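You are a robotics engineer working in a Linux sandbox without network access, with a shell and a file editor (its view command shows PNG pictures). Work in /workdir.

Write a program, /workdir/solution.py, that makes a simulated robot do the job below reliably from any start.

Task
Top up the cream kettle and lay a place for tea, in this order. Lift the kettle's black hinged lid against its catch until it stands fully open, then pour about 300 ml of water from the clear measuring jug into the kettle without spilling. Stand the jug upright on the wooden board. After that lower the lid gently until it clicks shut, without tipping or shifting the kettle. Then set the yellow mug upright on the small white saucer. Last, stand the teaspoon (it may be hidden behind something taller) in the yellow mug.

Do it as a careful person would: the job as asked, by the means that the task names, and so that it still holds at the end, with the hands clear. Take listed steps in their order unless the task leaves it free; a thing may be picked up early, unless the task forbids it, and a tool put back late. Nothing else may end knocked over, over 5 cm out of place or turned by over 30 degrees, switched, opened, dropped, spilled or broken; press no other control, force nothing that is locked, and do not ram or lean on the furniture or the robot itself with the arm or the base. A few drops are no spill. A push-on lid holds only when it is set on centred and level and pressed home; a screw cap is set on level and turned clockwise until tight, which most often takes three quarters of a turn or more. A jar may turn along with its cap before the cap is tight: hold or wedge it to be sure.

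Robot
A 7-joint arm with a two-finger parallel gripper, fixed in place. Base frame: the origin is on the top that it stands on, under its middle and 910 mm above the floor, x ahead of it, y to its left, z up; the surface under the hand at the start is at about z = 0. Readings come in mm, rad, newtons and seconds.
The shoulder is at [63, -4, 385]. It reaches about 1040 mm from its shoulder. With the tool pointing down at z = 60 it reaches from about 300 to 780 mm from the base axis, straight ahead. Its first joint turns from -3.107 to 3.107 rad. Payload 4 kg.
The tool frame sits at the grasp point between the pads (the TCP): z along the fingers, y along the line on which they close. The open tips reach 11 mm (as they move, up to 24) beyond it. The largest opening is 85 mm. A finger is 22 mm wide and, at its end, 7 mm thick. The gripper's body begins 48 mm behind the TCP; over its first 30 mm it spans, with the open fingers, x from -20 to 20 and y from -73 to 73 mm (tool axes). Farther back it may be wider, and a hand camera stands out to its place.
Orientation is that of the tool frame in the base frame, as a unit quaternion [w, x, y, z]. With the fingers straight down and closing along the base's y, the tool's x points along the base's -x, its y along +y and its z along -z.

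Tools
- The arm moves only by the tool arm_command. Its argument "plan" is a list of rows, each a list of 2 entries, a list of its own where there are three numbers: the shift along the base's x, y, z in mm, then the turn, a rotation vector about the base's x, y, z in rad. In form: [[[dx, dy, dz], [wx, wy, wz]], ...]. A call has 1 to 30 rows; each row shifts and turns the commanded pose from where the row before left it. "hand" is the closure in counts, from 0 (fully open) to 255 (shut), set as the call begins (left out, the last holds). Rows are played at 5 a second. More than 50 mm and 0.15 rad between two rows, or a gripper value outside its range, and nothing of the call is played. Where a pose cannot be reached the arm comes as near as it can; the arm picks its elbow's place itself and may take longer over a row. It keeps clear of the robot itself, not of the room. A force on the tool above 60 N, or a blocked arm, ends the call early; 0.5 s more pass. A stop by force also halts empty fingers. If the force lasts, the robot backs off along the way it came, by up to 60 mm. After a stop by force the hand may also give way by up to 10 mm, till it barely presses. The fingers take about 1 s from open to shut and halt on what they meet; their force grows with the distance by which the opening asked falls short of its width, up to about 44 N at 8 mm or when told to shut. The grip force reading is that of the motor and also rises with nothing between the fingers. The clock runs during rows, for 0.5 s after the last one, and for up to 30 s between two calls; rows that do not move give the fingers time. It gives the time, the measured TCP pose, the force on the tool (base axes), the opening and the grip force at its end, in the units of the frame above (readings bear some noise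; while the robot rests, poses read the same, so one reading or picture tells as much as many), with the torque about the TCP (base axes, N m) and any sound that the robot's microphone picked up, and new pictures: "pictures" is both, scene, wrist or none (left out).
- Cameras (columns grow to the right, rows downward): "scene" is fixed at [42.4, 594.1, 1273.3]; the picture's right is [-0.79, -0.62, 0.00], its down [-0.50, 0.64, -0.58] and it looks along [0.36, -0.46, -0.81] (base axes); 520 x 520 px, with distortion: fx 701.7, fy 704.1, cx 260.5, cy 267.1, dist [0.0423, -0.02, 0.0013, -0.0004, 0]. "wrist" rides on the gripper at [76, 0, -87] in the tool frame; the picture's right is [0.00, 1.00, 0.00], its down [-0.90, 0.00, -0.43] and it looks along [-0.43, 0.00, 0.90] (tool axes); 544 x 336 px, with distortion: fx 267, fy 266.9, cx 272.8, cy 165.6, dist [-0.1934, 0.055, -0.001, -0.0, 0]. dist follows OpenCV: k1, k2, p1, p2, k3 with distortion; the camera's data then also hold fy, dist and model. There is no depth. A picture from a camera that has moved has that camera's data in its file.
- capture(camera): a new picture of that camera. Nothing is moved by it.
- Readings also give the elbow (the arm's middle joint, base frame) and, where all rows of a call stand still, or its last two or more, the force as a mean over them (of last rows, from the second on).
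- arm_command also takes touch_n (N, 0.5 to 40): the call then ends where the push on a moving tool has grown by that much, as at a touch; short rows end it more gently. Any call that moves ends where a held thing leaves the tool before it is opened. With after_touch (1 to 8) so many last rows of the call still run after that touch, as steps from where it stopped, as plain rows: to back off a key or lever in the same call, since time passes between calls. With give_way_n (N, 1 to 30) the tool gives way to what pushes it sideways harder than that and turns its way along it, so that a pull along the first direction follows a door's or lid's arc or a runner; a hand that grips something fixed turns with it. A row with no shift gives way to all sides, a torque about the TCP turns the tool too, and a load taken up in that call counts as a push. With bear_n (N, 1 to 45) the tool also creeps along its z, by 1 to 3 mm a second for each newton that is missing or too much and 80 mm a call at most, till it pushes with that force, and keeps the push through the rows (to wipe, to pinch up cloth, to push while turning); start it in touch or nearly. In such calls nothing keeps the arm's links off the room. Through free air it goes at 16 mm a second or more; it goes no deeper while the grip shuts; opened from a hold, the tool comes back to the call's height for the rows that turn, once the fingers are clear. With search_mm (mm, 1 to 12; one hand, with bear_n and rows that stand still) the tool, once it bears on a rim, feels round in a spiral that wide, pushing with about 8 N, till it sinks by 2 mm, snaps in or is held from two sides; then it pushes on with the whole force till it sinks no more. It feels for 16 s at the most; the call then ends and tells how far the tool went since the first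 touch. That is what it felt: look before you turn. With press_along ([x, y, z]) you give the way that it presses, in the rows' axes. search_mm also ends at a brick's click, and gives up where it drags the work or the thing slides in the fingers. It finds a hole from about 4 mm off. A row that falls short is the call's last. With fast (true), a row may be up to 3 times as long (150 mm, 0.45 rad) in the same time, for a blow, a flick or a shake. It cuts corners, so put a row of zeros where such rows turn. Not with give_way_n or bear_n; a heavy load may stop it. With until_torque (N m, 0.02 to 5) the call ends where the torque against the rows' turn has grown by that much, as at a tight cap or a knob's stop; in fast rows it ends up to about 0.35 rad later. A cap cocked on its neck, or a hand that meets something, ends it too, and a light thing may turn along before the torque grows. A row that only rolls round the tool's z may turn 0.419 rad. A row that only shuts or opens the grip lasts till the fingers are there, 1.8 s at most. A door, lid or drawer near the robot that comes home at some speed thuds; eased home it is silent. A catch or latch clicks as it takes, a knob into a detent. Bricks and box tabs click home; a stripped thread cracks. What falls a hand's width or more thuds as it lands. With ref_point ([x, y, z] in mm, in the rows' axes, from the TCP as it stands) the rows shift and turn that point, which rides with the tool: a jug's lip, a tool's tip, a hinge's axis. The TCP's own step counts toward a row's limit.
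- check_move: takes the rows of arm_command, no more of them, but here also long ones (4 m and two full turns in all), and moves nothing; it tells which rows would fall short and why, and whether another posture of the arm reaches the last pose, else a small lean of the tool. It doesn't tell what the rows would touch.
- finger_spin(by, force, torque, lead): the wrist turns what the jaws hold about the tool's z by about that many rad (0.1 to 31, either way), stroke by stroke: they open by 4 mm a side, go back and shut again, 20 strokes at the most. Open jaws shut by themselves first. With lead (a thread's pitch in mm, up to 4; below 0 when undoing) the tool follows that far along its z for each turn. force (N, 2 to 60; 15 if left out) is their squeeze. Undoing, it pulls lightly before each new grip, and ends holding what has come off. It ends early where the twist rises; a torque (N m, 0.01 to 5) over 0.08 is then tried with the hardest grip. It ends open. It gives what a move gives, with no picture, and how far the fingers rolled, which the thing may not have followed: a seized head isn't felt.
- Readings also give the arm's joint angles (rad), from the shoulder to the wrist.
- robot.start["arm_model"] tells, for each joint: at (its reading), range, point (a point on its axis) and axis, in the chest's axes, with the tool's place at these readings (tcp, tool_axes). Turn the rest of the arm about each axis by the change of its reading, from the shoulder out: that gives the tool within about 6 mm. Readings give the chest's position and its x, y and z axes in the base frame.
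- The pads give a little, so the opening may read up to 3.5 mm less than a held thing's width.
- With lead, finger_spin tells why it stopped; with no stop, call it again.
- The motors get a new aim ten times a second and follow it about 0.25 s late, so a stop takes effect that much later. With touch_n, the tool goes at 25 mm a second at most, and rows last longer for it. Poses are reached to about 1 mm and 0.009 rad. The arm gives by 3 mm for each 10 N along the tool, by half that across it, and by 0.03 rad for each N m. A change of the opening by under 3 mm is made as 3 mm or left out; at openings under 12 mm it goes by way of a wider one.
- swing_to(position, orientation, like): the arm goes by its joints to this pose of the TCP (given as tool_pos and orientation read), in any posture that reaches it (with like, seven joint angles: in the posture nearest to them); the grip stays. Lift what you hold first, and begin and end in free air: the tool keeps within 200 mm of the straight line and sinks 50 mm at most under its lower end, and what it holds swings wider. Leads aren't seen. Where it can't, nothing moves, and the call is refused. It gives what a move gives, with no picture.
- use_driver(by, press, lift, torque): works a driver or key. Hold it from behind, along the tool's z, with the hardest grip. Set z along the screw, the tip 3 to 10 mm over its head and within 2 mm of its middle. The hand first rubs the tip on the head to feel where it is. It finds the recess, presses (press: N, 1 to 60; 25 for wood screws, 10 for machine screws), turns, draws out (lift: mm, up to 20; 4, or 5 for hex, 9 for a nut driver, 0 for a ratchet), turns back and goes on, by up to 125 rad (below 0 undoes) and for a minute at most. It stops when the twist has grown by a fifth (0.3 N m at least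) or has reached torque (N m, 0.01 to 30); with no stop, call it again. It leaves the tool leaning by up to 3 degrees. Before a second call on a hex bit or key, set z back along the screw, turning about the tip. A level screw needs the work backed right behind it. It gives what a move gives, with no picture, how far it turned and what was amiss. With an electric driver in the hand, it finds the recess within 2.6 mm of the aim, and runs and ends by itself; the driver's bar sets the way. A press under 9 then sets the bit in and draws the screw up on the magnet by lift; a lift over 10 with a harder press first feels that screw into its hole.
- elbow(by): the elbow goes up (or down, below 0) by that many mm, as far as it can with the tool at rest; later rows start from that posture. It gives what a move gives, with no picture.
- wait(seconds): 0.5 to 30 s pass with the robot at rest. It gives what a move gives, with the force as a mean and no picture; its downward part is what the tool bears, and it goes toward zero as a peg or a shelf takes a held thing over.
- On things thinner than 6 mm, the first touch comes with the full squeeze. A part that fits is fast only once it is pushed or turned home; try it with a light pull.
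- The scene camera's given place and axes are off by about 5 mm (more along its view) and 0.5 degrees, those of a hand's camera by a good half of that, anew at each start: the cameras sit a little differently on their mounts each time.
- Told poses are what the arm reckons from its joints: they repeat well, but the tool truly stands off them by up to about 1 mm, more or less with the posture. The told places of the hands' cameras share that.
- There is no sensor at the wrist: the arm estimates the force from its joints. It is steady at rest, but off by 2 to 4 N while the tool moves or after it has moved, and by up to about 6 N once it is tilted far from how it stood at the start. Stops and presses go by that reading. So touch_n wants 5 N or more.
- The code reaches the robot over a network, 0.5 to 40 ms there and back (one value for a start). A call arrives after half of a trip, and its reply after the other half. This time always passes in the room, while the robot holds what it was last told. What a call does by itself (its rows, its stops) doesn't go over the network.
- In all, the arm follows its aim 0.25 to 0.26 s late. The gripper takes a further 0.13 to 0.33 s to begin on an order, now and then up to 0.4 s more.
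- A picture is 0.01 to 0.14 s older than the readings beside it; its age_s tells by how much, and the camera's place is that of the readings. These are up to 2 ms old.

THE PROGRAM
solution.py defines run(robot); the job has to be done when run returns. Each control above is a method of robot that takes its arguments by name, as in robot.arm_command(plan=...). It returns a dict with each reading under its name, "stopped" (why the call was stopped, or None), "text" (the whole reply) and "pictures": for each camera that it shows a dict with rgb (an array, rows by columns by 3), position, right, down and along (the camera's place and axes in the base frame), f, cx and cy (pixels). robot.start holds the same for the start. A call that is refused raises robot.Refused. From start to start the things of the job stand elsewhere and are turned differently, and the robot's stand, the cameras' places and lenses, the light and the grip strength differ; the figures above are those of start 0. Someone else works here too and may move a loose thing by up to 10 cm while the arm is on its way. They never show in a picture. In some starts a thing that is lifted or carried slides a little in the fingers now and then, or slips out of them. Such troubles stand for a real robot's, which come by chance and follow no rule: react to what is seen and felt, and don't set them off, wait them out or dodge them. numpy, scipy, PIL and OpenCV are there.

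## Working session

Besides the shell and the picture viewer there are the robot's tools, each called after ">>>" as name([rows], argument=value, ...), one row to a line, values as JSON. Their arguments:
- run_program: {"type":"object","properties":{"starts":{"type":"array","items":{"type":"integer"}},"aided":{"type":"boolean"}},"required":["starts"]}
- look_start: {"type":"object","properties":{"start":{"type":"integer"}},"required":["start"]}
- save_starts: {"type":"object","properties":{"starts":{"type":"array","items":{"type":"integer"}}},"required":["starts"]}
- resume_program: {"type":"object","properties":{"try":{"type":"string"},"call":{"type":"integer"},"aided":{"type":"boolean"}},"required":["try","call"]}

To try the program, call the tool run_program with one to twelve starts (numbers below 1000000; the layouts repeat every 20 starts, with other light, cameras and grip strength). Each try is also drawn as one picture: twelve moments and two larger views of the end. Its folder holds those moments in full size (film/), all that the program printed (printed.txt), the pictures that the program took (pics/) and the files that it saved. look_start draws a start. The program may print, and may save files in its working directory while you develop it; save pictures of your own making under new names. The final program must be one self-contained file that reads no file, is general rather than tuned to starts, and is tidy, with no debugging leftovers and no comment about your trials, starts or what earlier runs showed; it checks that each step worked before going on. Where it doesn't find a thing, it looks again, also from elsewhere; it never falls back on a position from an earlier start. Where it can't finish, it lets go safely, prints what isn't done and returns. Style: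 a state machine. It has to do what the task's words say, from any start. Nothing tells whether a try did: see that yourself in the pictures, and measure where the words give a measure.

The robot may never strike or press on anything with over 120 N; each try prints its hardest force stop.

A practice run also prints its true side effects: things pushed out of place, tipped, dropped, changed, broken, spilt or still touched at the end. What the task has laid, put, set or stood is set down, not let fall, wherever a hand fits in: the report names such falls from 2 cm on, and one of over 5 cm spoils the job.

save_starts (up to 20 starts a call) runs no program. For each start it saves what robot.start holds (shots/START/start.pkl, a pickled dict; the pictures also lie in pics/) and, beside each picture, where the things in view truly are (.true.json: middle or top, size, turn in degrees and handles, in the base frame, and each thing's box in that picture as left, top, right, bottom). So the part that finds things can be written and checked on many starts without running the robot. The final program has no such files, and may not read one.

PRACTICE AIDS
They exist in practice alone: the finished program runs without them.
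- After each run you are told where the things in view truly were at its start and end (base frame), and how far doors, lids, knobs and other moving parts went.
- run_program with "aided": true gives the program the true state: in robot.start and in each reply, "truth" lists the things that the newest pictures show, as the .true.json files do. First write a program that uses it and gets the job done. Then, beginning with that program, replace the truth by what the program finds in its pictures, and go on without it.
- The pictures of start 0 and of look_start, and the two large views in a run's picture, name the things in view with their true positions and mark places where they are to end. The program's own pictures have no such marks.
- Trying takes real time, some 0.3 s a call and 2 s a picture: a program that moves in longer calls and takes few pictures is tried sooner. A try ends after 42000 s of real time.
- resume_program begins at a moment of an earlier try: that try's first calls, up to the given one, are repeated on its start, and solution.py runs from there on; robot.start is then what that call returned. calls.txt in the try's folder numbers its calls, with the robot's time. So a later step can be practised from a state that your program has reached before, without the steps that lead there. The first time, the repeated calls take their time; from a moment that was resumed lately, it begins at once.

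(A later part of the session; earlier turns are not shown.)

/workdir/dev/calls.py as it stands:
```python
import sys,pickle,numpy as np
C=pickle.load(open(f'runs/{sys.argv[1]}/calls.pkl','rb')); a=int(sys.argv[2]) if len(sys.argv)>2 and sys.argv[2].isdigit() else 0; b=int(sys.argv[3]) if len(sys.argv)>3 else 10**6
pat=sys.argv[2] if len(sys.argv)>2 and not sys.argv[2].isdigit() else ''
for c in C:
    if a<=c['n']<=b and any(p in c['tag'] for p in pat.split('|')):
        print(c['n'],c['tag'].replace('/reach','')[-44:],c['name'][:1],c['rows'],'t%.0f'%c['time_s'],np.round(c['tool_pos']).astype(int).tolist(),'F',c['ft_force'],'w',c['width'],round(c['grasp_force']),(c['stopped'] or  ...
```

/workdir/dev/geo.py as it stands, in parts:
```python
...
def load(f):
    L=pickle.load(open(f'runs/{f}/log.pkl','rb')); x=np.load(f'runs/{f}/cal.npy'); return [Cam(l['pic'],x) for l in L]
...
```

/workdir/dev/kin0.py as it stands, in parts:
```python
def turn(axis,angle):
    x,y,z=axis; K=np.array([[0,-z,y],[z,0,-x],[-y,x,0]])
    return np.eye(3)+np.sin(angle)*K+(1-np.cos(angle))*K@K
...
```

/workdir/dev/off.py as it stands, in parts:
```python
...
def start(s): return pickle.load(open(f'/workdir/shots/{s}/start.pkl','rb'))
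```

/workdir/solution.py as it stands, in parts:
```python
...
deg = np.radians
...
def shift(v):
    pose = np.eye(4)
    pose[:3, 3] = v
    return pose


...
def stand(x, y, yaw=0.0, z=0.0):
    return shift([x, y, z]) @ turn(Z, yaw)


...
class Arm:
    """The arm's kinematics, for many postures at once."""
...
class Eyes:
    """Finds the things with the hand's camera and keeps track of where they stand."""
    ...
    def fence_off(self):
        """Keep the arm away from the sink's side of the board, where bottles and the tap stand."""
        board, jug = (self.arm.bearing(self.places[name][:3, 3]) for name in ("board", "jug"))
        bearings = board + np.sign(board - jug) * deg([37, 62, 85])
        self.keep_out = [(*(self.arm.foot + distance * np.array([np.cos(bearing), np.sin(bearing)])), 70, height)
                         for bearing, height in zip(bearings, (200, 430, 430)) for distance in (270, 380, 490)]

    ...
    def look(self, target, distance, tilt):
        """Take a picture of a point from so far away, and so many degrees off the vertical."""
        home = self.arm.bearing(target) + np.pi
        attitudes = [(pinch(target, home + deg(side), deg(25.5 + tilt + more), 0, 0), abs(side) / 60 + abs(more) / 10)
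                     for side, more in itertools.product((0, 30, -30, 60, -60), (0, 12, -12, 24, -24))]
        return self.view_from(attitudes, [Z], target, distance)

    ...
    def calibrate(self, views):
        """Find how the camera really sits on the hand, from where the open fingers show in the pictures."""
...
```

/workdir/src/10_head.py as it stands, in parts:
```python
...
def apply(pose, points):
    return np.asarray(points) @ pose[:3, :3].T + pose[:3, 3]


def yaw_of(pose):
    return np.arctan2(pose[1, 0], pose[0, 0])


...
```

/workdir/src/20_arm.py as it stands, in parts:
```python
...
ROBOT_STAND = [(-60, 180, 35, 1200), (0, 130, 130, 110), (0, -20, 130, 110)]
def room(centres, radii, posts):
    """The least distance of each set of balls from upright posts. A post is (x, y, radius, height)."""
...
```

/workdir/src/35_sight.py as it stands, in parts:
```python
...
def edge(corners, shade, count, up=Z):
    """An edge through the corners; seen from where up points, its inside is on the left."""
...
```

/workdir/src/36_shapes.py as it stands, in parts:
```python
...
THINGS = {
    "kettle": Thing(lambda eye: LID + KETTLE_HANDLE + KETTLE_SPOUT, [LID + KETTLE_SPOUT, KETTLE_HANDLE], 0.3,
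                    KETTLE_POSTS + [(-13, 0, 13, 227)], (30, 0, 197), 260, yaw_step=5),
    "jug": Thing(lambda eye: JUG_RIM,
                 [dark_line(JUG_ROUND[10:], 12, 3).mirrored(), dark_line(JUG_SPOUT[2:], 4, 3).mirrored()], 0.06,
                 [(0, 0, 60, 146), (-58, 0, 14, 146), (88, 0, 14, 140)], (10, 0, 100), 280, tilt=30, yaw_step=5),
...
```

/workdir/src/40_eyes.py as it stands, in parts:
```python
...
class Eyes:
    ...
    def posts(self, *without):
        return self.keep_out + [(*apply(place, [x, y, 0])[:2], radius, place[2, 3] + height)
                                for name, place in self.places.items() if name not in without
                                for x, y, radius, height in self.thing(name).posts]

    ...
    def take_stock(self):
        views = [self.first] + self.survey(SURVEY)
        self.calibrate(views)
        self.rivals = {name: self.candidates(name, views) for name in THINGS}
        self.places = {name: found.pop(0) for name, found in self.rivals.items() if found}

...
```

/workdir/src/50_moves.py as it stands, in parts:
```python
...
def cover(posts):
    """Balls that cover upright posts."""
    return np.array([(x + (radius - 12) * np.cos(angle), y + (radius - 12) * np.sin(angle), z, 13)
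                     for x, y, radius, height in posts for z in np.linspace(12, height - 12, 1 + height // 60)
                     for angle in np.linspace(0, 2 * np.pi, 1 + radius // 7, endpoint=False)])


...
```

View /workdir/view/e0.png

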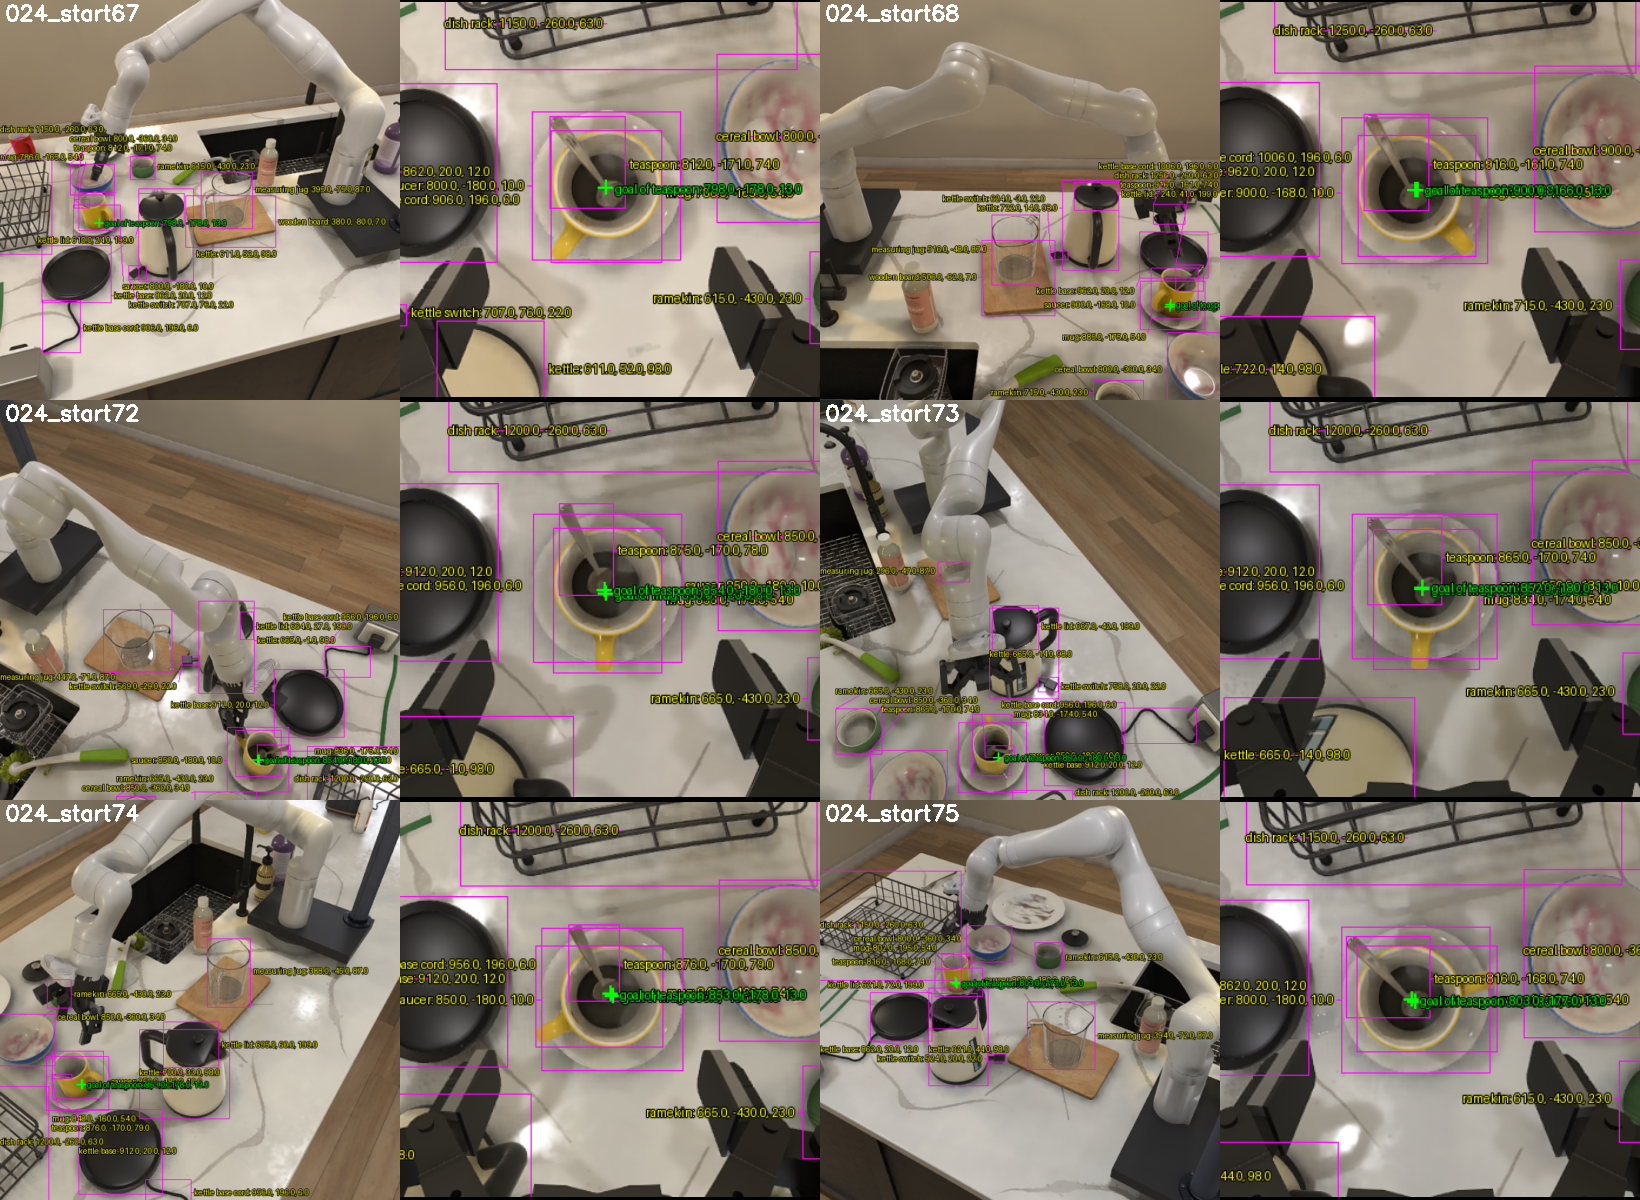

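View /workdir/view/e1.png

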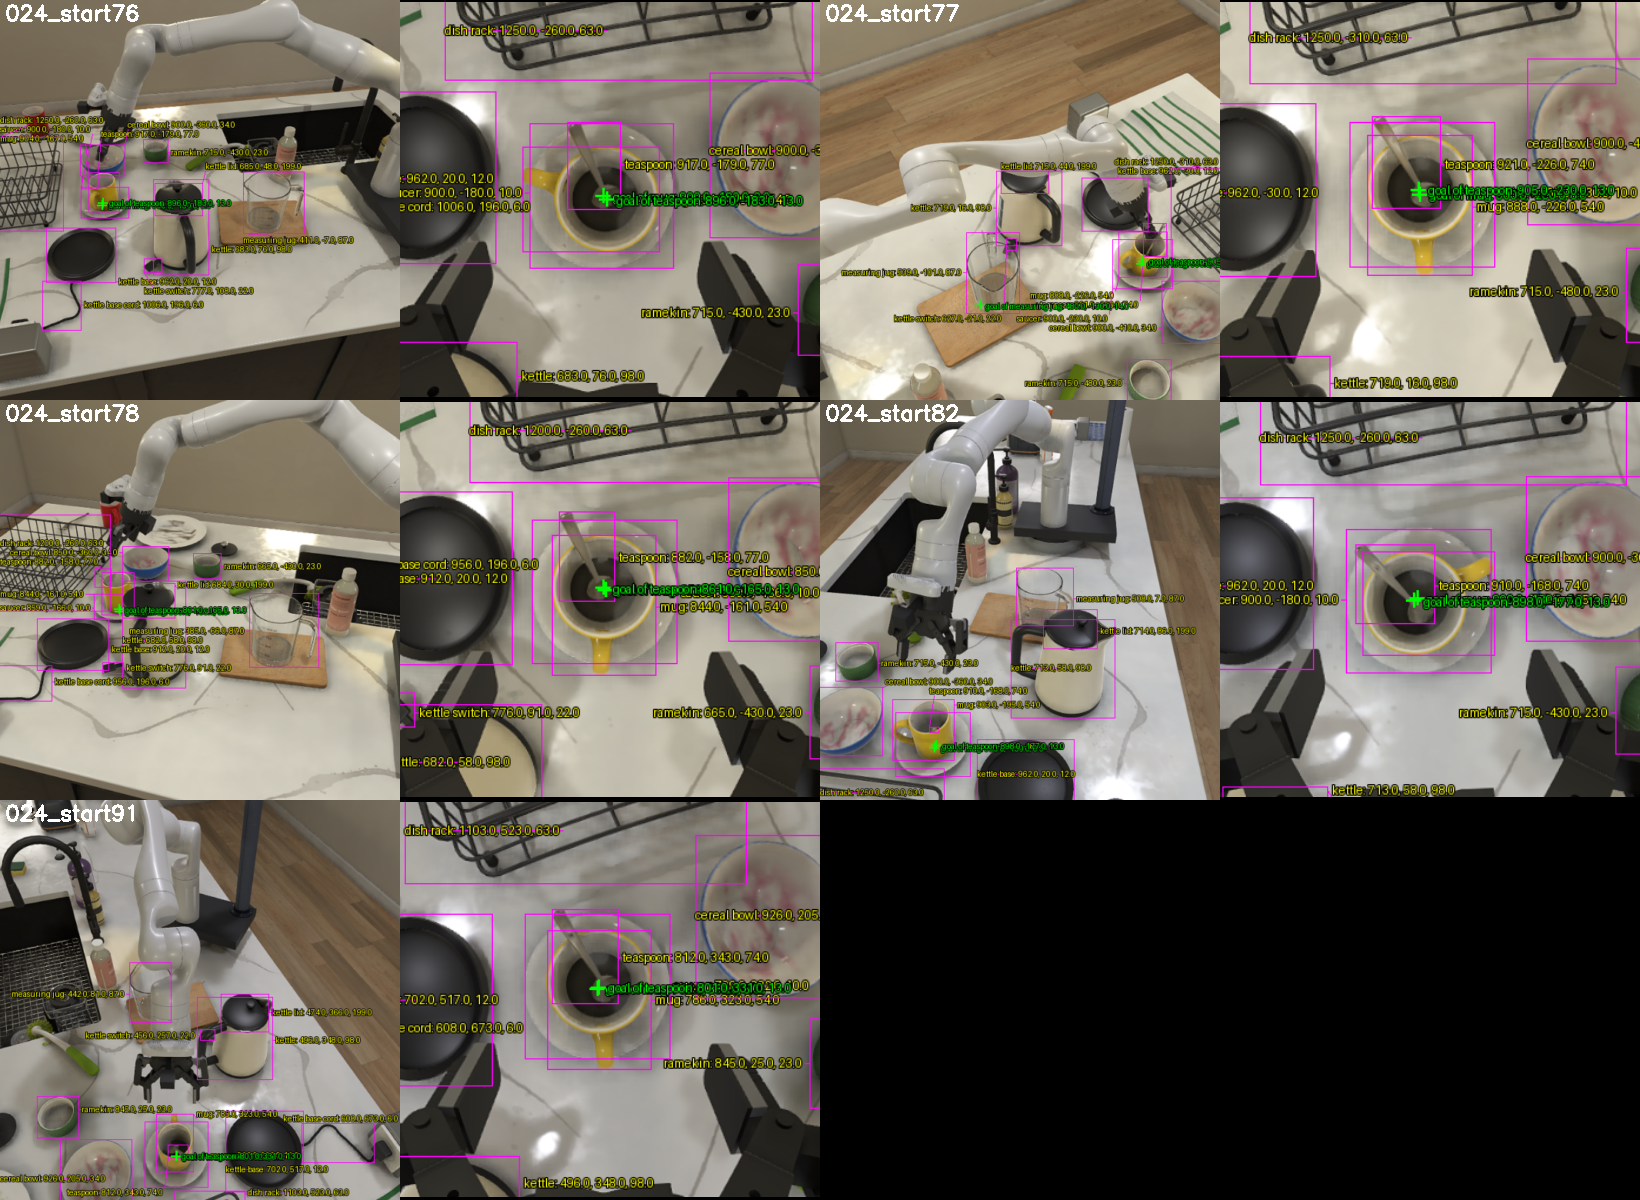

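```bash
cd /workdir && cat dev/x3.py; cat dev/b.sh; echo; grep -n wait runs/024_start77/calls.txt runs/024_start73/calls.txt runs/024_start75/calls.txt runs/024_start91/calls.txt; sed -n '186,245p' runs/024_start77/calls.txt | tr '\n' ';'
```

```text
def SETUP(job, robot):
    L = pickle.load(open('/workdir/runs/020_start59/log.pkl', 'rb')); l = [x for x in L if x['n'] < 141][-1]; e = job.eyes
    e.correction = L[-1]['cor']; f = [x for x in L if 'open_lid' in x['tag']][0]
    e.places = dict(f['places']); e.fence_off(); job.jug_home = f['places']['jug']; e.places = dict(l['places']); job.done = 4
    job.take_stock = job.take_mug
_init = Eyes.__init__
def _i(s, motion):
    if 'wrist' not in motion.reading.get('pictures', {}):
        motion.reading = dict(motion.reading, pictures=motion.robot.r.capture(camera='wrist')['pictures'])
    _init(s, motion)
Eyes.__init__ = _i
_ai = Arm.__init__
Arm.__init__ = lambda s, st: _ai(s, st if 'arm_model' in st else pickle.load(open('/workdir/shots/19/start.pkl', 'rb')))
#!/bin/sh
cd /workdir && cat src/*.py dev/log.py "$@" > solution.py && python3 -m pyflakes solution.py 2>/dev/null | head; python3 -m py_compile solution.py && rm -rf __pycache__

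runs/024_start77/calls.txt:102:102 217.4 s wait
runs/024_start77/calls.txt:193:193 414.0 s wait
runs/024_start77/calls.txt:210:210 447.9 s wait
runs/024_start73/calls.txt:101:101 207.4 s wait
runs/024_start73/calls.txt:172:172 343.0 s wait
runs/024_start75/calls.txt:63:63 122.4 s wait
runs/024_start75/calls.txt:74:74 140.0 s wait
runs/024_start75/calls.txt:111:111 235.6 s wait
runs/024_start91/calls.txt:104:104 219.9 s wait
runs/024_start91/calls.txt:208:208 439.3 s wait
186 401.9 s capture;187 404.1 s arm_command;188 406.2 s arm_command;189 406.2 s capture;190 409.2 s arm_command;191 411.0 s arm_command;192 412.5 s arm_command;193 414.0 s wait;194 415.6 s arm_command;195 417.9 s arm_command;196 420.1 s arm_command;197 420.3 s check_move;198 426.9 s arm_command;199 427.8 s arm_command;200 427.8 s capture;201 428.9 s check_move;202 435.5 s arm_command;203 437.2 s arm_command;204 437.3 s capture;205 439.4 s arm_command;206 441.6 s arm_command;207 441.6 s capture;208 444.6 s arm_command;209 446.4 s arm_command;210 447.9 s wait;211 449.9 s arm_command;212 452.2 s arm_command;213 454.5 s arm_command;214 454.8 s check_move;215 461.3 s arm_command;216 463.5 s arm_command;217 463.5 s capture;218 463.9 s check_move;219 465.2 s arm_command;220 465.3 s capture;221 466.9 s check_move;222 471.8 s arm_command;223 471.9 s capture;224 474.0 s arm_command;225 476.2 s arm_command;226 476.2 s capture;227 479.2 s arm_command;228 481.1 s arm_command;229 487.8 s arm_command;230 494.3 s arm_command;231 495.8 s arm_command;232 498.3 s arm_command;233 500.5 s arm_command;234 500.7 s check_move;235 505.6 s arm_command;236 505.6 s capture;237 508.2 s arm_command;238 513.8 s swing_to;239 515.9 s arm_command;240 516.0 s capture;241 518.1 s arm_command;242 520.3 s arm_command;243 520.3 s capture;244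 523.3 s arm_command;245 525.0 s arm_command;
```

View /workdir/runs/024_start77/film.png

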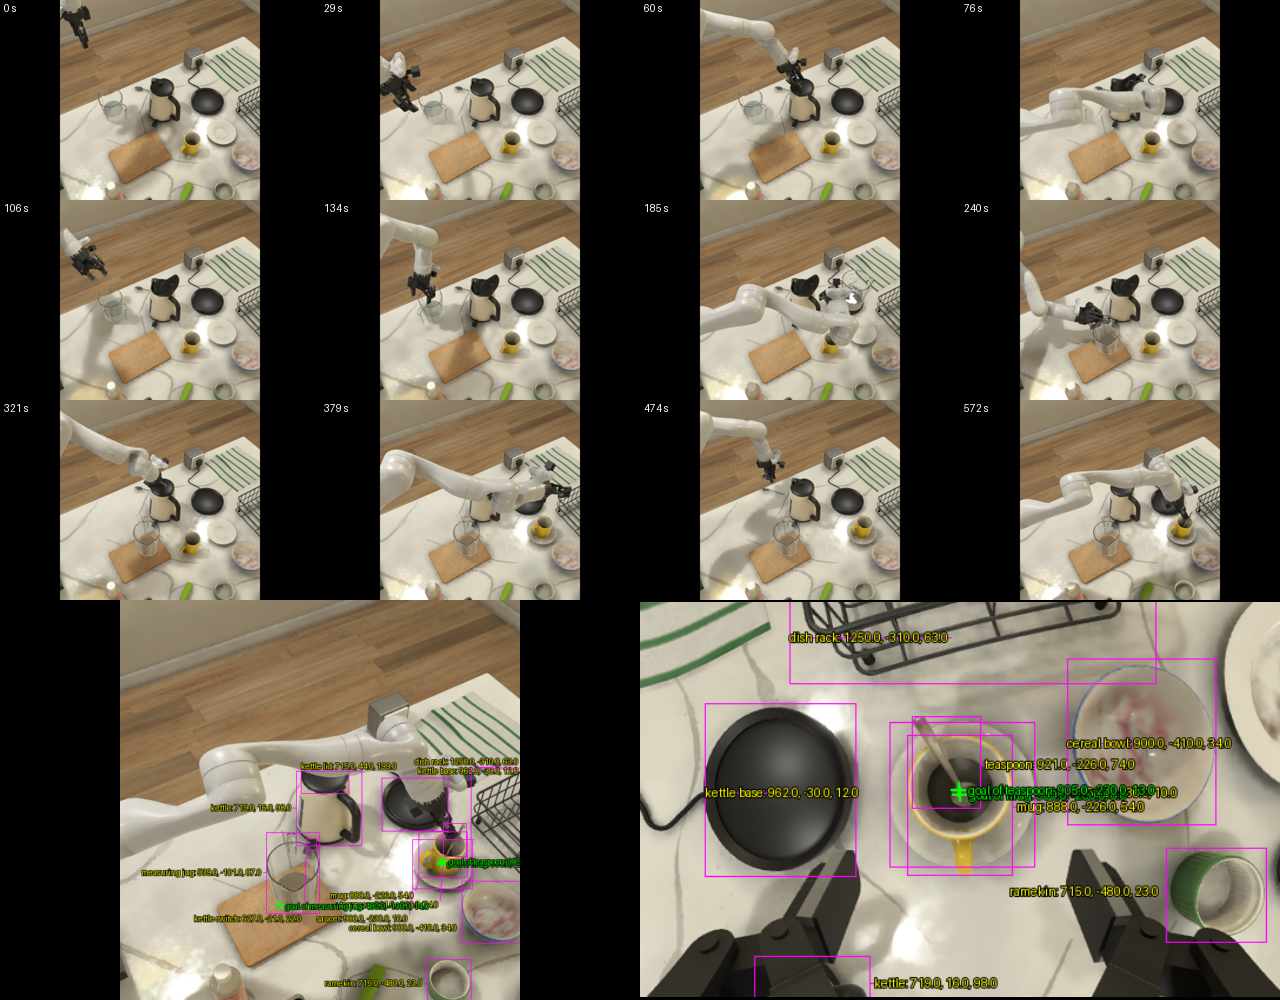

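```bash
cd /workdir && cat > dev/x5.py <<'E'
def SETUP(job, robot):
    e = job.eyes
    def body(x, y, yaw, off, z=0): return stand(x, y, deg(yaw), z) @ shift([-off, 0, 0])
    e.places = dict(board=stand(480, -130), jug=body(483, 149, -64, 14.5)); e.fence_off(); job.jug_home = e.places['jug']
    e.places.update(kettle=body(719, 16, -82, 31), jug=body(539, -101, 64, 14.5, 14), saucer=stand(900, -230), mug=stand(905, -230, deg(168), 6), spoon=stand(708, 219, deg(133)))
    job.done = 5
    def first():
        e.calibrate([e.look(np.array([708., 219, 0]) + d, 330, 0) for d in ([0, 0, 0], [-60, 0, 0], [0, -60, 0])])
        return job.take_spoon
    job.take_stock = first
_init = Eyes.__init__
def _i(s, motion):
    if 'wrist' not in motion.reading.get('pictures', {}):
        motion.reading = dict(motion.reading, pictures=motion.robot.r.capture(camera='wrist')['pictures'])
    _init(s, motion)
Eyes.__init__ = _i
_ai = Arm.__init__
Arm.__init__ = lambda s, st: _ai(s, st if 'arm_model' in st else pickle.load(open('/workdir/shots/17/start.pkl', 'rb')))
E
sh dev/b.sh dev/x5.py
```

```text
(no output)
```

>>> resume_program(try="024_start77", call=196)

```text
start 77: the program ran to its end; ended at 580 s after 79 calls; force stops 0; side effects: none; picture: runs/025_start77/film.png
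truly, at the start (base frame, mm): kettle lid middle [715.0, 46.0, 199.0], turned to -0.0 degrees (shut 0.0, open 82.0); measuring jug middle [483.0, 149.0, 73.0], turned -64.0 degrees; kettle middle [719.0, 18.0, 98.0], turned -81.0 degrees; board top [480.0, -130.0, 14.0], turned 0.0 degrees; mug middle [700.0, -225.0, 48.0], turned -169.0 degrees; saucer top [900.0, -230.0, 6.0], turned 0.0 degrees; teaspoon middle [708.0, 219.0, 7.0], turned 133.0 degrees
truly, at the end (base frame, mm): kettle lid middle [715.0, 44.0, 199.0], turned to -0.0 degrees (shut 0.0, open 82.0); measuring jug middle [539.0, -101.0, 87.0], turned 64.0 degrees; kettle middle [719.0, 16.0, 98.0], turned -82.0 degrees; board top [480.0, -130.0, 14.0], turned 0.0 degrees; mug middle [888.0, -226.0, 54.0], turned 168.0 degrees; saucer top [900.0, -230.0, 6.0], turned 0.0 degrees; teaspoon middle [927.0, -223.0, 78.0], turned -159.0 degrees; mug yellow top [905.0, -230.0, 13.0], turned 168.0 degrees; saucer middle [900.0, -230.0, 10.0], turned 0.0 degrees; cereal bowl middle [900.0, -410.0, 34.0], turned 0.0 degrees; kettle base middle [962.0, -30.0, 12.0], turned 0.0 degrees; ramekin middle [715.0, -480.0, 23.0], turned 0.0 degrees; kettle switch middle [627.0, -21.0, 22.0], turned to 0.0 degrees (shut 0.0, open 14.0); dish rack middle [1250.0, -310.0, 63.0], turned 0.0 degrees; kettle base cord middle [1006.0, 146.0, 6.0]
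truly, parts that move: kettle lid turns from 0 (shut) to 82 (open) degrees: -0 at the start, -0 to 82 on the way, -0 at the end; kettle switch turns from 0 (shut) to 14 (open) degrees: -0 at the start, -0 to -0 on the way, 0 at the end
take_spoon: the fingers missed their grip on the spoon
glance [('sp', 0.83), ('sp', 0.73), ('sp', 0.83)]
done 6 t 579.5 ml [] lid []
```

```bash
cd /workdir && cat src/*.py > solution.py; export OMP_NUM_THREADS=1 OPENBLAS_NUM_THREADS=1; python3 dev/calls.py 025_start77 0 62 | cut -c1-190; python3 dev/lg.py 'take_spoon' 3 025_start77
```

```text
2 look/view_from/travel a 30 t427 [698, 216, 359] F [-2.1, -0.2, -1.3] w 85.1 0  
3 look/view_from/travel a 6 t429 [680, 209, 220] F [-2.5, -0.6, -1.0] w 85.1 0  
6 look/view_from/travel a 3 t430 [618, 209, 286] F [-2.4, 0.0, -1.3] w 85.1 0  
9 look/view_from/travel a 3 t432 [678, 152, 285] F [-1.6, 0.8, -1.3] w 85.1 0  
12 ake_spoon/locate:spoon/look/view_from/travel a 2 t435 [679, 208, 267] F [-1.5, -0.3, 0.5] w 85.1 0  
15 ke_spoon/turn_round:spoon/grasp:spoon/travel a 30 t444 [749, 229, 273] F [-2.5, 1.3, 0.9] w 85.1 0  
16 ke_spoon/turn_round:spoon/grasp:spoon/travel a 6 t445 [714, 214, 126] F [-1.6, 0.2, -0.6] w 85.1 0  
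18 e_spoon/turn_round:spoon/grasp:spoon/open_to a 3 t448 [713, 215, 125] F [-3.6, -1.5, -0.8] w 21.8 0  
19 take_spoon/turn_round:spoon/grasp:spoon a 4 t450 [717, 209, 87] F [-1.7, 0.1, 2.3] w 21.8 0  
21 take_spoon/turn_round:spoon/grasp:spoon a 6 t454 [726, 202, 27] F [-3.2, -1.3, 1.7] w 21.8 0  
22 e_spoon/turn_round:spoon/grasp:spoon/open_to a 3 t455 [725, 202, 27] F [-2.6, -0.2, 0.4] w 0.0 35  
23 recover/rest w 0 t456 [725, 202, 27] F [-2.8, 0.0, 0.4] w 0.0 35  
24 recover/release/open_to a 3 t458 [725, 202, 27] F [-2.6, 0.0, 0.4] w 22.1 0  
25 recover/release a 9 t461 [713, 214, 124] F [-1.5, -1.5, -0.7] w 22.1 0  
26 recover/release/open_to a 3 t463 [713, 214, 124] F [-1.1, -2.1, -1.0] w 85.1 0  
28 ake_spoon/locate:spoon/look/view_from/travel a 30 t470 [684, 209, 289] F [-2.4, -0.7, 0.0] w 85.1 0  
29 ake_spoon/locate:spoon/look/view_from/travel a 1 t471 [680, 208, 267] F [0.4, -1.6, 0.3] w 85.1 0  
32 ake_spoon/locate:spoon/look/view_from/travel a 3 t472 [611, 237, 267] F [-0.8, -1.0, 0.7] w 85.1 0  
35 ke_spoon/turn_round:spoon/grasp:spoon/travel a 22 t478 [644, 248, 126] F [-1.8, -1.5, -1.0] w 85.1 0  
37 e_spoon/turn_round:spoon/grasp:spoon/open_to a 3 t481 [643, 248, 125] F [-1.5, -0.6, -1.2] w 22.1 0  
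38 take_spoon/turn_round:spoon/grasp:spoon a 4 t483 [647, 242, 86] F [-2.0, 1.2, 1.9] w 22.1 0  
40 take_spoon/turn_round:spoon/grasp:spoon a 5 t486 [656, 235, 27] F [-2.4, -0.3, 1.4] w 22.1 0  
41 e_spoon/turn_round:spoon/grasp:spoon/open_to a 3 t488 [655, 235, 27] F [-3.5, -0.3, 0.8] w 2.9 38  
42 take_spoon/turn_round:spoon a 30 t494 [660, 263, 52] F [-1.4, -2.8, -0.6] w 2.9 38  
43 take_spoon/turn_round:spoon a 30 t501 [634, 274, 27] F [-2.4, -0.7, 0.0] w 2.9 38  
44 take_spoon/turn_round:spoon/release/open_to a 3 t502 [634, 274, 27] F [-2.3, -0.7, 0.4] w 22.1 0  
45 take_spoon/turn_round:spoon/release a 9 t505 [638, 258, 125] F [-1.3, -1.2, -2.3] w 22.1 0  
46 take_spoon/turn_round:spoon/release/open_to a 3 t507 [638, 258, 125] F [-1.2, -1.2, -2.3] w 85.1 0  
48 ake_spoon/locate:spoon/look/view_from/travel a 23 t512 [611, 240, 267] F [-0.7, -0.1, 0.4] w 85.1 0  
50 take_spoon/lift:spoon/grasp:spoon/travel a 5 t514 [619, 241, 447] F [0.0, -0.4, -3.3] w 85.1 0  
51 ke_spoon/lift:spoon/grasp:spoon/travel/swing s 0 t520 [637, 365, 431] F [-1.9, 0.2, -0.9] w 85.1 0  
52 take_spoon/lift:spoon/grasp:spoon/travel a 8 t523 [598, 321, 109] F [-3.5, 1.2, -0.7] w 85.1 0  
54 take_spoon/lift:spoon/grasp:spoon/open_to a 3 t525 [598, 322, 109] F [-2.5, 1.2, -0.4] w 22.4 0  
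55 take_spoon/lift:spoon/grasp:spoon a 4 t527 [610, 304, 76] F [-1.0, 1.2, 1.0] w 22.4 0  
57 take_spoon/lift:spoon/grasp:spoon a 6 t530 [630, 276, 27] F [-1.2, 1.0, 2.0] w 22.4 0  
58 take_spoon/lift:spoon/grasp:spoon/open_to a 3 t532 [631, 276, 27] F [-1.8, 1.3, 1.6] w 7.7 44  
59 take_spoon/lift:spoon a 4 t533 [630, 275, 39] F [-2.3, -0.6, -0.2] w 7.7 44  
60 take_spoon/lift:spoon a 17 t537 [630, 275, 239] F [-3.7, -0.5, -0.4] w 7.7 43  
```

View /workdir/view/a.png

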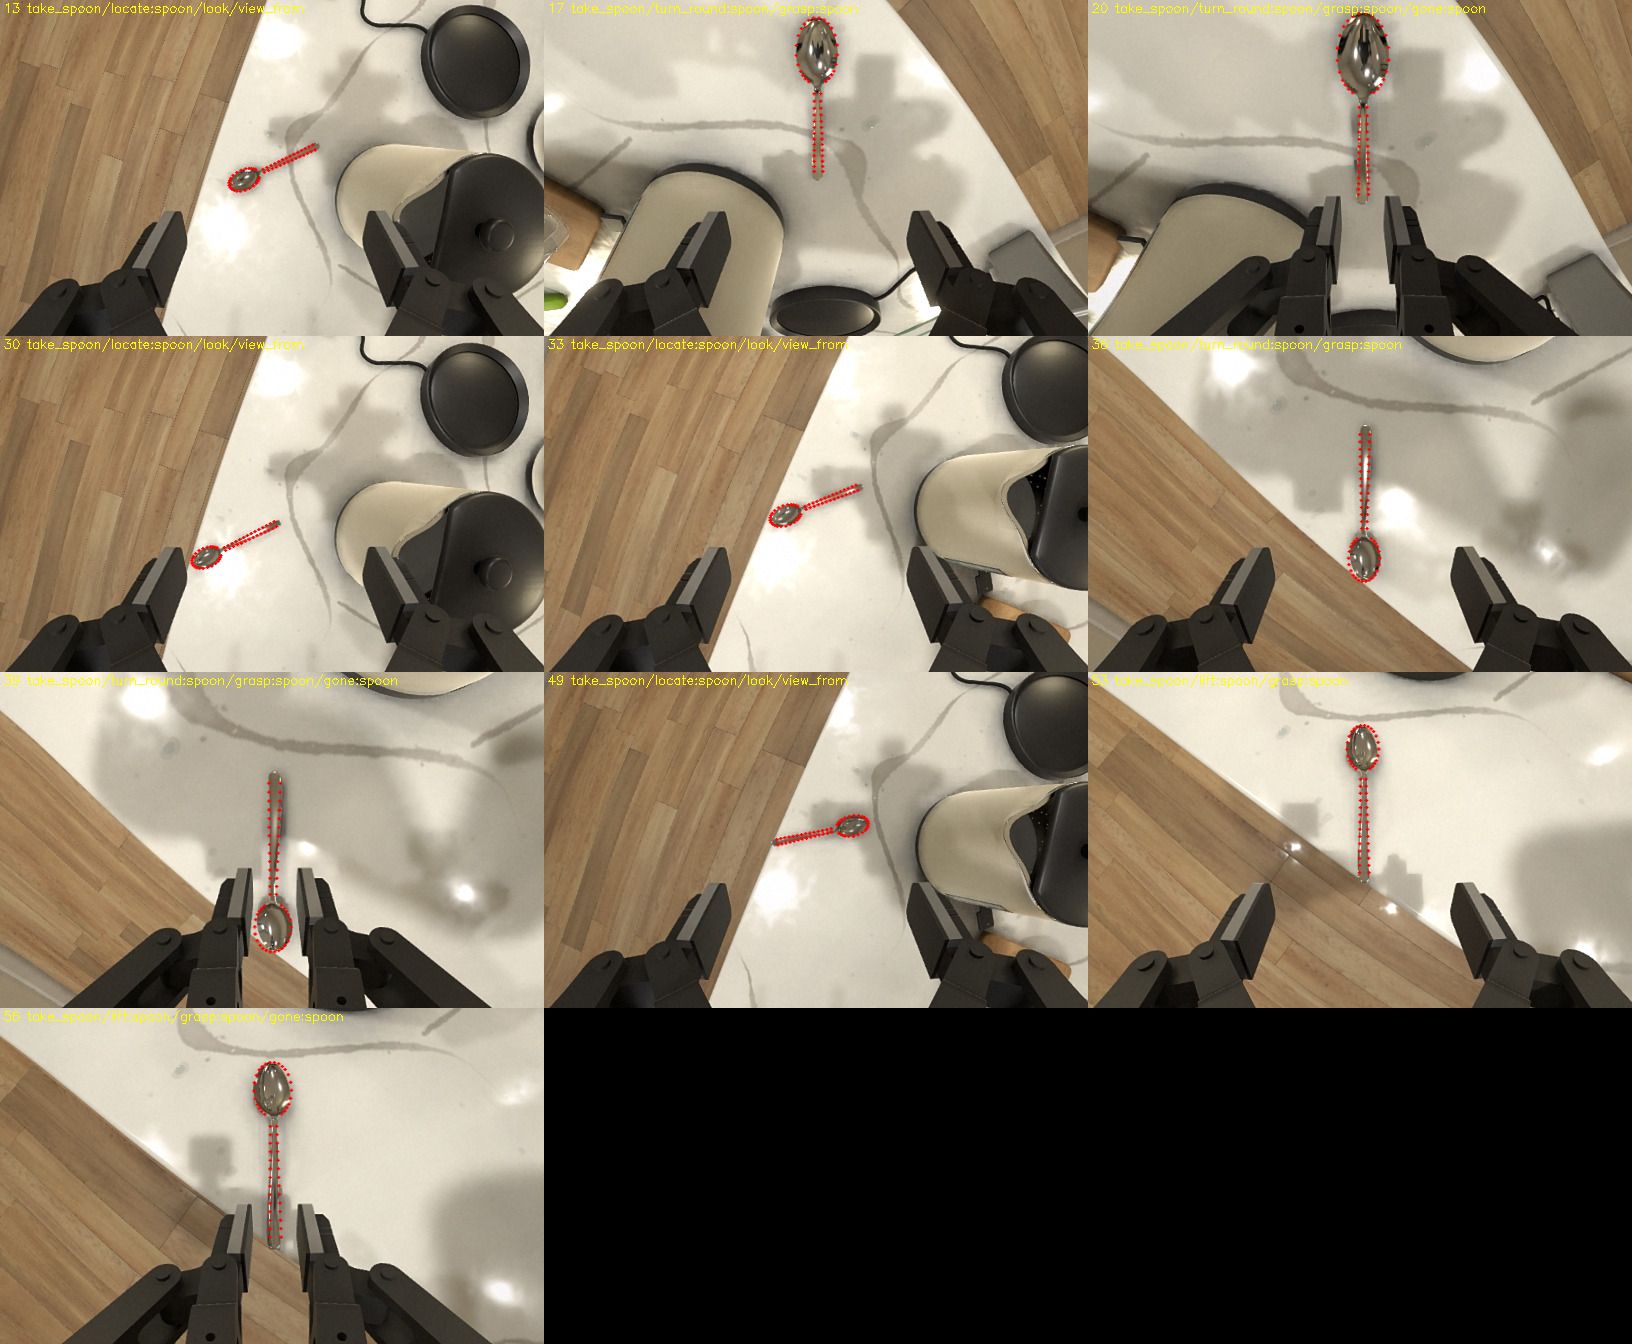

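```bash
cd /workdir && cat dev/fall.py; sed -n '60,80p' dev/fake.py; cat dev/off.py; nproc
```

```text
# planning check for a fallen mug: fall.py FIRST LAST
src=open('/workdir/dev/fake.py').read().split("if __name__")[0]
src=src.replace("    import io,contextlib;","""    if 1:
        j.take_stock(); j.jug_home=T['jug']; e.places['jug']=T['board']@stand(0,0,rng.uniform(0,7),14); form=FALLEN['mug'][n//20%2]; b=cover(form.posts)
        for _ in range(200):
            a=rng.uniform(0,7); P=stand(*(T['mug'][:2,3]+rng.uniform(50,90)*np.array([np.cos(a),np.sin(a)])),a+rng.uniform(-.6,.6))
            if room(apply(P,b[:,:3])[None],b[:,3],e.posts('mug'))[0]>3: break
        e.places['mug']=P; notes.append(f"({P[0,3]:.0f},{P[1,3]:.0f},{np.degrees(yaw_of(P)):.0f})"); fell=[1]
        def spot(name,v,g):
            if name=='mug' and fell: e.fallen['mug']=form
            return g
        e.spot=spot; j.take_stock=j.take_mug; l0=j.lift
        def lift(*a): l0(*a); fell.clear()
        j.lift=lift
        def fin(): return None
        j.take_spoon=fin; r.t=0
    import io,contextlib;""")
exec(src)
from multiprocessing import Pool
with Pool() as p:
    for l in p.starmap(trial,[(n,0) for n in range(int(sys.argv[1]),int(sys.argv[2]))]): print(l[:260])
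    from multiprocessing import Pool
    jit=float(sys.argv[3]) if len(sys.argv)>3 else 0
    with Pool() as p:
        for l in p.starmap(trial,[(n,jit) for n in range(int(sys.argv[1]),int(sys.argv[2]))]): print(l)
import sys,pickle,json,time,glob
sys.path.insert(0,'/workdir/dev')
for f in sorted(glob.glob('/workdir/src/[1-3]*.py')): exec(open(f).read())
np.set_printoptions(precision=2,suppress=True,linewidth=160)
OFF={'kettle':-31,'measuring jug':-14.5,'mug':-19}
NAMES={'kettle':'kettle','jug':'measuring jug','mug':'mug','saucer':'saucer','spoon':'teaspoon','board':'board'}
def poses_of(things):
    T={t['name']:t for t in things}; out={}
    for k,n in NAMES.items():
        if n in T:
            t=T[n]; c=t.get('centre') or t['top']; out[k]=stand(c[0],c[1],deg(t['yaw']))@shift([OFF.get(n,0),0,0])
    if 'dish soap cap' in T: out['bottle']=stand(*T['dish soap cap']['centre'][:2])
    return out
def layout(s):
    return poses_of(sum([json.load(open(f'/workdir/shots/{s%20}/pics/000_{c}.true.json'))['things'] for c in('scene','wrist')],[]))
def start(s): return pickle.load(open(f'/workdir/shots/{s}/start.pkl','rb'))
2
```

```bash
cd /workdir && export OMP_NUM_THREADS=1 OPENBLAS_NUM_THREADS=1; cat > dev/edge.py <<'E'
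# planning check for a moved spoon, with overhang past the counter's edge: edge.py FIRST LAST
src=open('/workdir/dev/fake.py').read().split("if __name__")[0]
src=src.replace("    import io,contextlib;","""    if 1:
        j.take_stock(); j.jug_home=T['jug']; e.places['jug']=T['board']@stand(0,0,rng.uniform(0,2),14); e.places['mug']=T['saucer']@stand(0,0,rng.uniform(0,7),6); b=cover(THINGS['spoon'].posts)
        N=apply(turn(Z,deg(45*(n%20==11))),Y); E0=T['saucer'][:3,3]@N+540
        out=lambda P:(apply(P,[[-68,0,0],[46,14,0],[46,-14,0],[69,0,0]])@N-E0)
        for _ in range(500):
            a=rng.uniform(0,7); P=stand(*(T['spoon'][:2,3]+rng.uniform(50,100)*np.array([np.cos(a),np.sin(a)])),yaw_of(T['spoon'])+rng.uniform(-.3,.3))
            if room(apply(P,b[:,:3])[None],b[:,3],e.posts('spoon')+ROBOT_STAND)[0]>3 and out(P).max()<-3: break
        e.places['spoon']=P; notes.append(f"({P[0,3]:.0f},{P[1,3]:.0f},{np.degrees(yaw_of(P)):.0f}) free{room(apply(P,b[:,:3])[None],b[:,3],e.posts('spoon'))[0]:.0f} out{out(P).max():.0f}")
        j.take_stock=j.take_spoon; t0_=j.turn_round
        def tr(*a):
            t0_(*a); o=out(e.places['spoon']); notes.append(f"H{o[0]:.0f}B{o[1:].max():.0f}"+('!OVER' if o.max()>5 else ''))
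        j.turn_round=tr; r.t=0
    import io,contextlib;""")
exec(src)
from multiprocessing import Pool
with Pool() as p:
    for l in p.starmap(trial,[(n,0) for n in range(int(sys.argv[1]),int(sys.argv[2]))],1): print(l[:230])
E
time python3 dev/edge.py 0 120 > /tmp/edge0.txt; grep -c "done 6" /tmp/edge0.txt; grep -c " H" /tmp/edge0.txt; grep "OVER\|done [0-5]\|{" /tmp/edge0.txt
```

```text
0
0multiprocessing.pool.RemoteTraceback: 
"""
Traceback (most recent call last):
  File "<string>", line 68, in trial
  File "<string>", line 29, in run
  File "<string>", line 52, in g
  File "<string>", line 163, in take_spoon
  File "<string>", line 65, in tr
TypeError: '_io.StringIO' object is not callable
"""

The above exception was the direct cause of the following exception:

Traceback (most recent call last):
  File "/workdir/dev/edge.py", line 19, in <module>
    for l in p.starmap(trial,[(n,0) for n in range(int(sys.argv[1]),int(sys.argv[2]))],1): print(l[:230])
             ~~~~~~~~~^^^^^^^^^^^^^^^^^^^^^^^^^^^^^^^^^^^^^^^^^^^^^^^^^^^^^^^^^^^^^^^^^^^
TypeError: '_io.StringIO' object is not callable

real	2m41.593s
user	5m16.352s
sys	0m0.351s
```

```bash
cd /workdir && export OMP_NUM_THREADS=1 OPENBLAS_NUM_THREADS=1; sed -i 's/out=lambda/ovr=lambda/; s/out(P)/ovr(P)/g; s/o=out(/o=ovr(/' dev/edge.py
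time python3 dev/edge.py 0 120 > /tmp/edge0.txt; grep -c "done 6" /tmp/edge0.txt; grep -c " H" /tmp/edge0.txt; grep "OVER\|done [0-5]\|{" /tmp/edge0.txt
```

```text
115
83
27 done 6 t87 cpu3 sw0 bottle (740,303,139) free163 out-12 spoon10.6 H-124B10!OVER spoon7.4 
54 done 6 t94 cpu3 sw1 bottle (567,319,-177) free168 out-29 spoon12.0 H16B-72!OVER spoon7.7 
56 done 0 t51 cpu9 sw0 bottle (693,271,14) free56 out-65 spoon10.4 spoon9.8 spoon9.0 spoon8.6 spoon8.8 spoon8.2 spoon6.8 spoon8.0 {'take_spoon: no free way there was found': 8, 'Not done: open the lid, pour the water, stand the ju
61 done 0 t41 cpu4 sw1 bottle (668,223,-144) free7 out-98 spoon- spoon- spoon- spoon- spoon- spoon- spoon- spoon- {"take_spoon: it is out of the arm's reach": 8, 'Not done: open the lid, pour the water, stand the jug on the board,
76 done 0 t55 cpu4 sw0 bottle (734,237,15) free19 out-97 spoon- spoon- spoon- spoon- spoon- spoon- spoon- spoon- {"take_spoon: it is out of the arm's reach": 8, 'Not done: open the lid, pour the water, stand the jug on the board, 
84 done 0 t50 cpu4 sw1 bottle (724,156,31) free5 out-119 spoon- spoon- spoon- spoon- spoon- spoon- spoon- spoon- {"take_spoon: it is out of the arm's reach": 8, 'Not done: open the lid, pour the water, stand the jug on the board, 
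102 done 0 t53 cpu4 sw1 bottle (717,207,-11) free14 out-140 spoon- spoon- spoon- spoon- spoon- spoon- spoon- spoon- {"take_spoon: it is out of the arm's reach": 8, 'Not done: open the lid, pour the water, stand the jug on the boar
110 done 6 t68 cpu3 sw2 bottle (679,121,-28) free45 out-224 spoon- spoon- spoon3.8 {"take_spoon: it is out of the arm's reach": 2}
114 done 6 t95 cpu3 sw1 bottle (565,332,-160) free195 out-5 spoon12.0 H16B-47!OVER spoon8.0 
real	3m49.003s
user	7m29.077s
sys	0m0.215s
```

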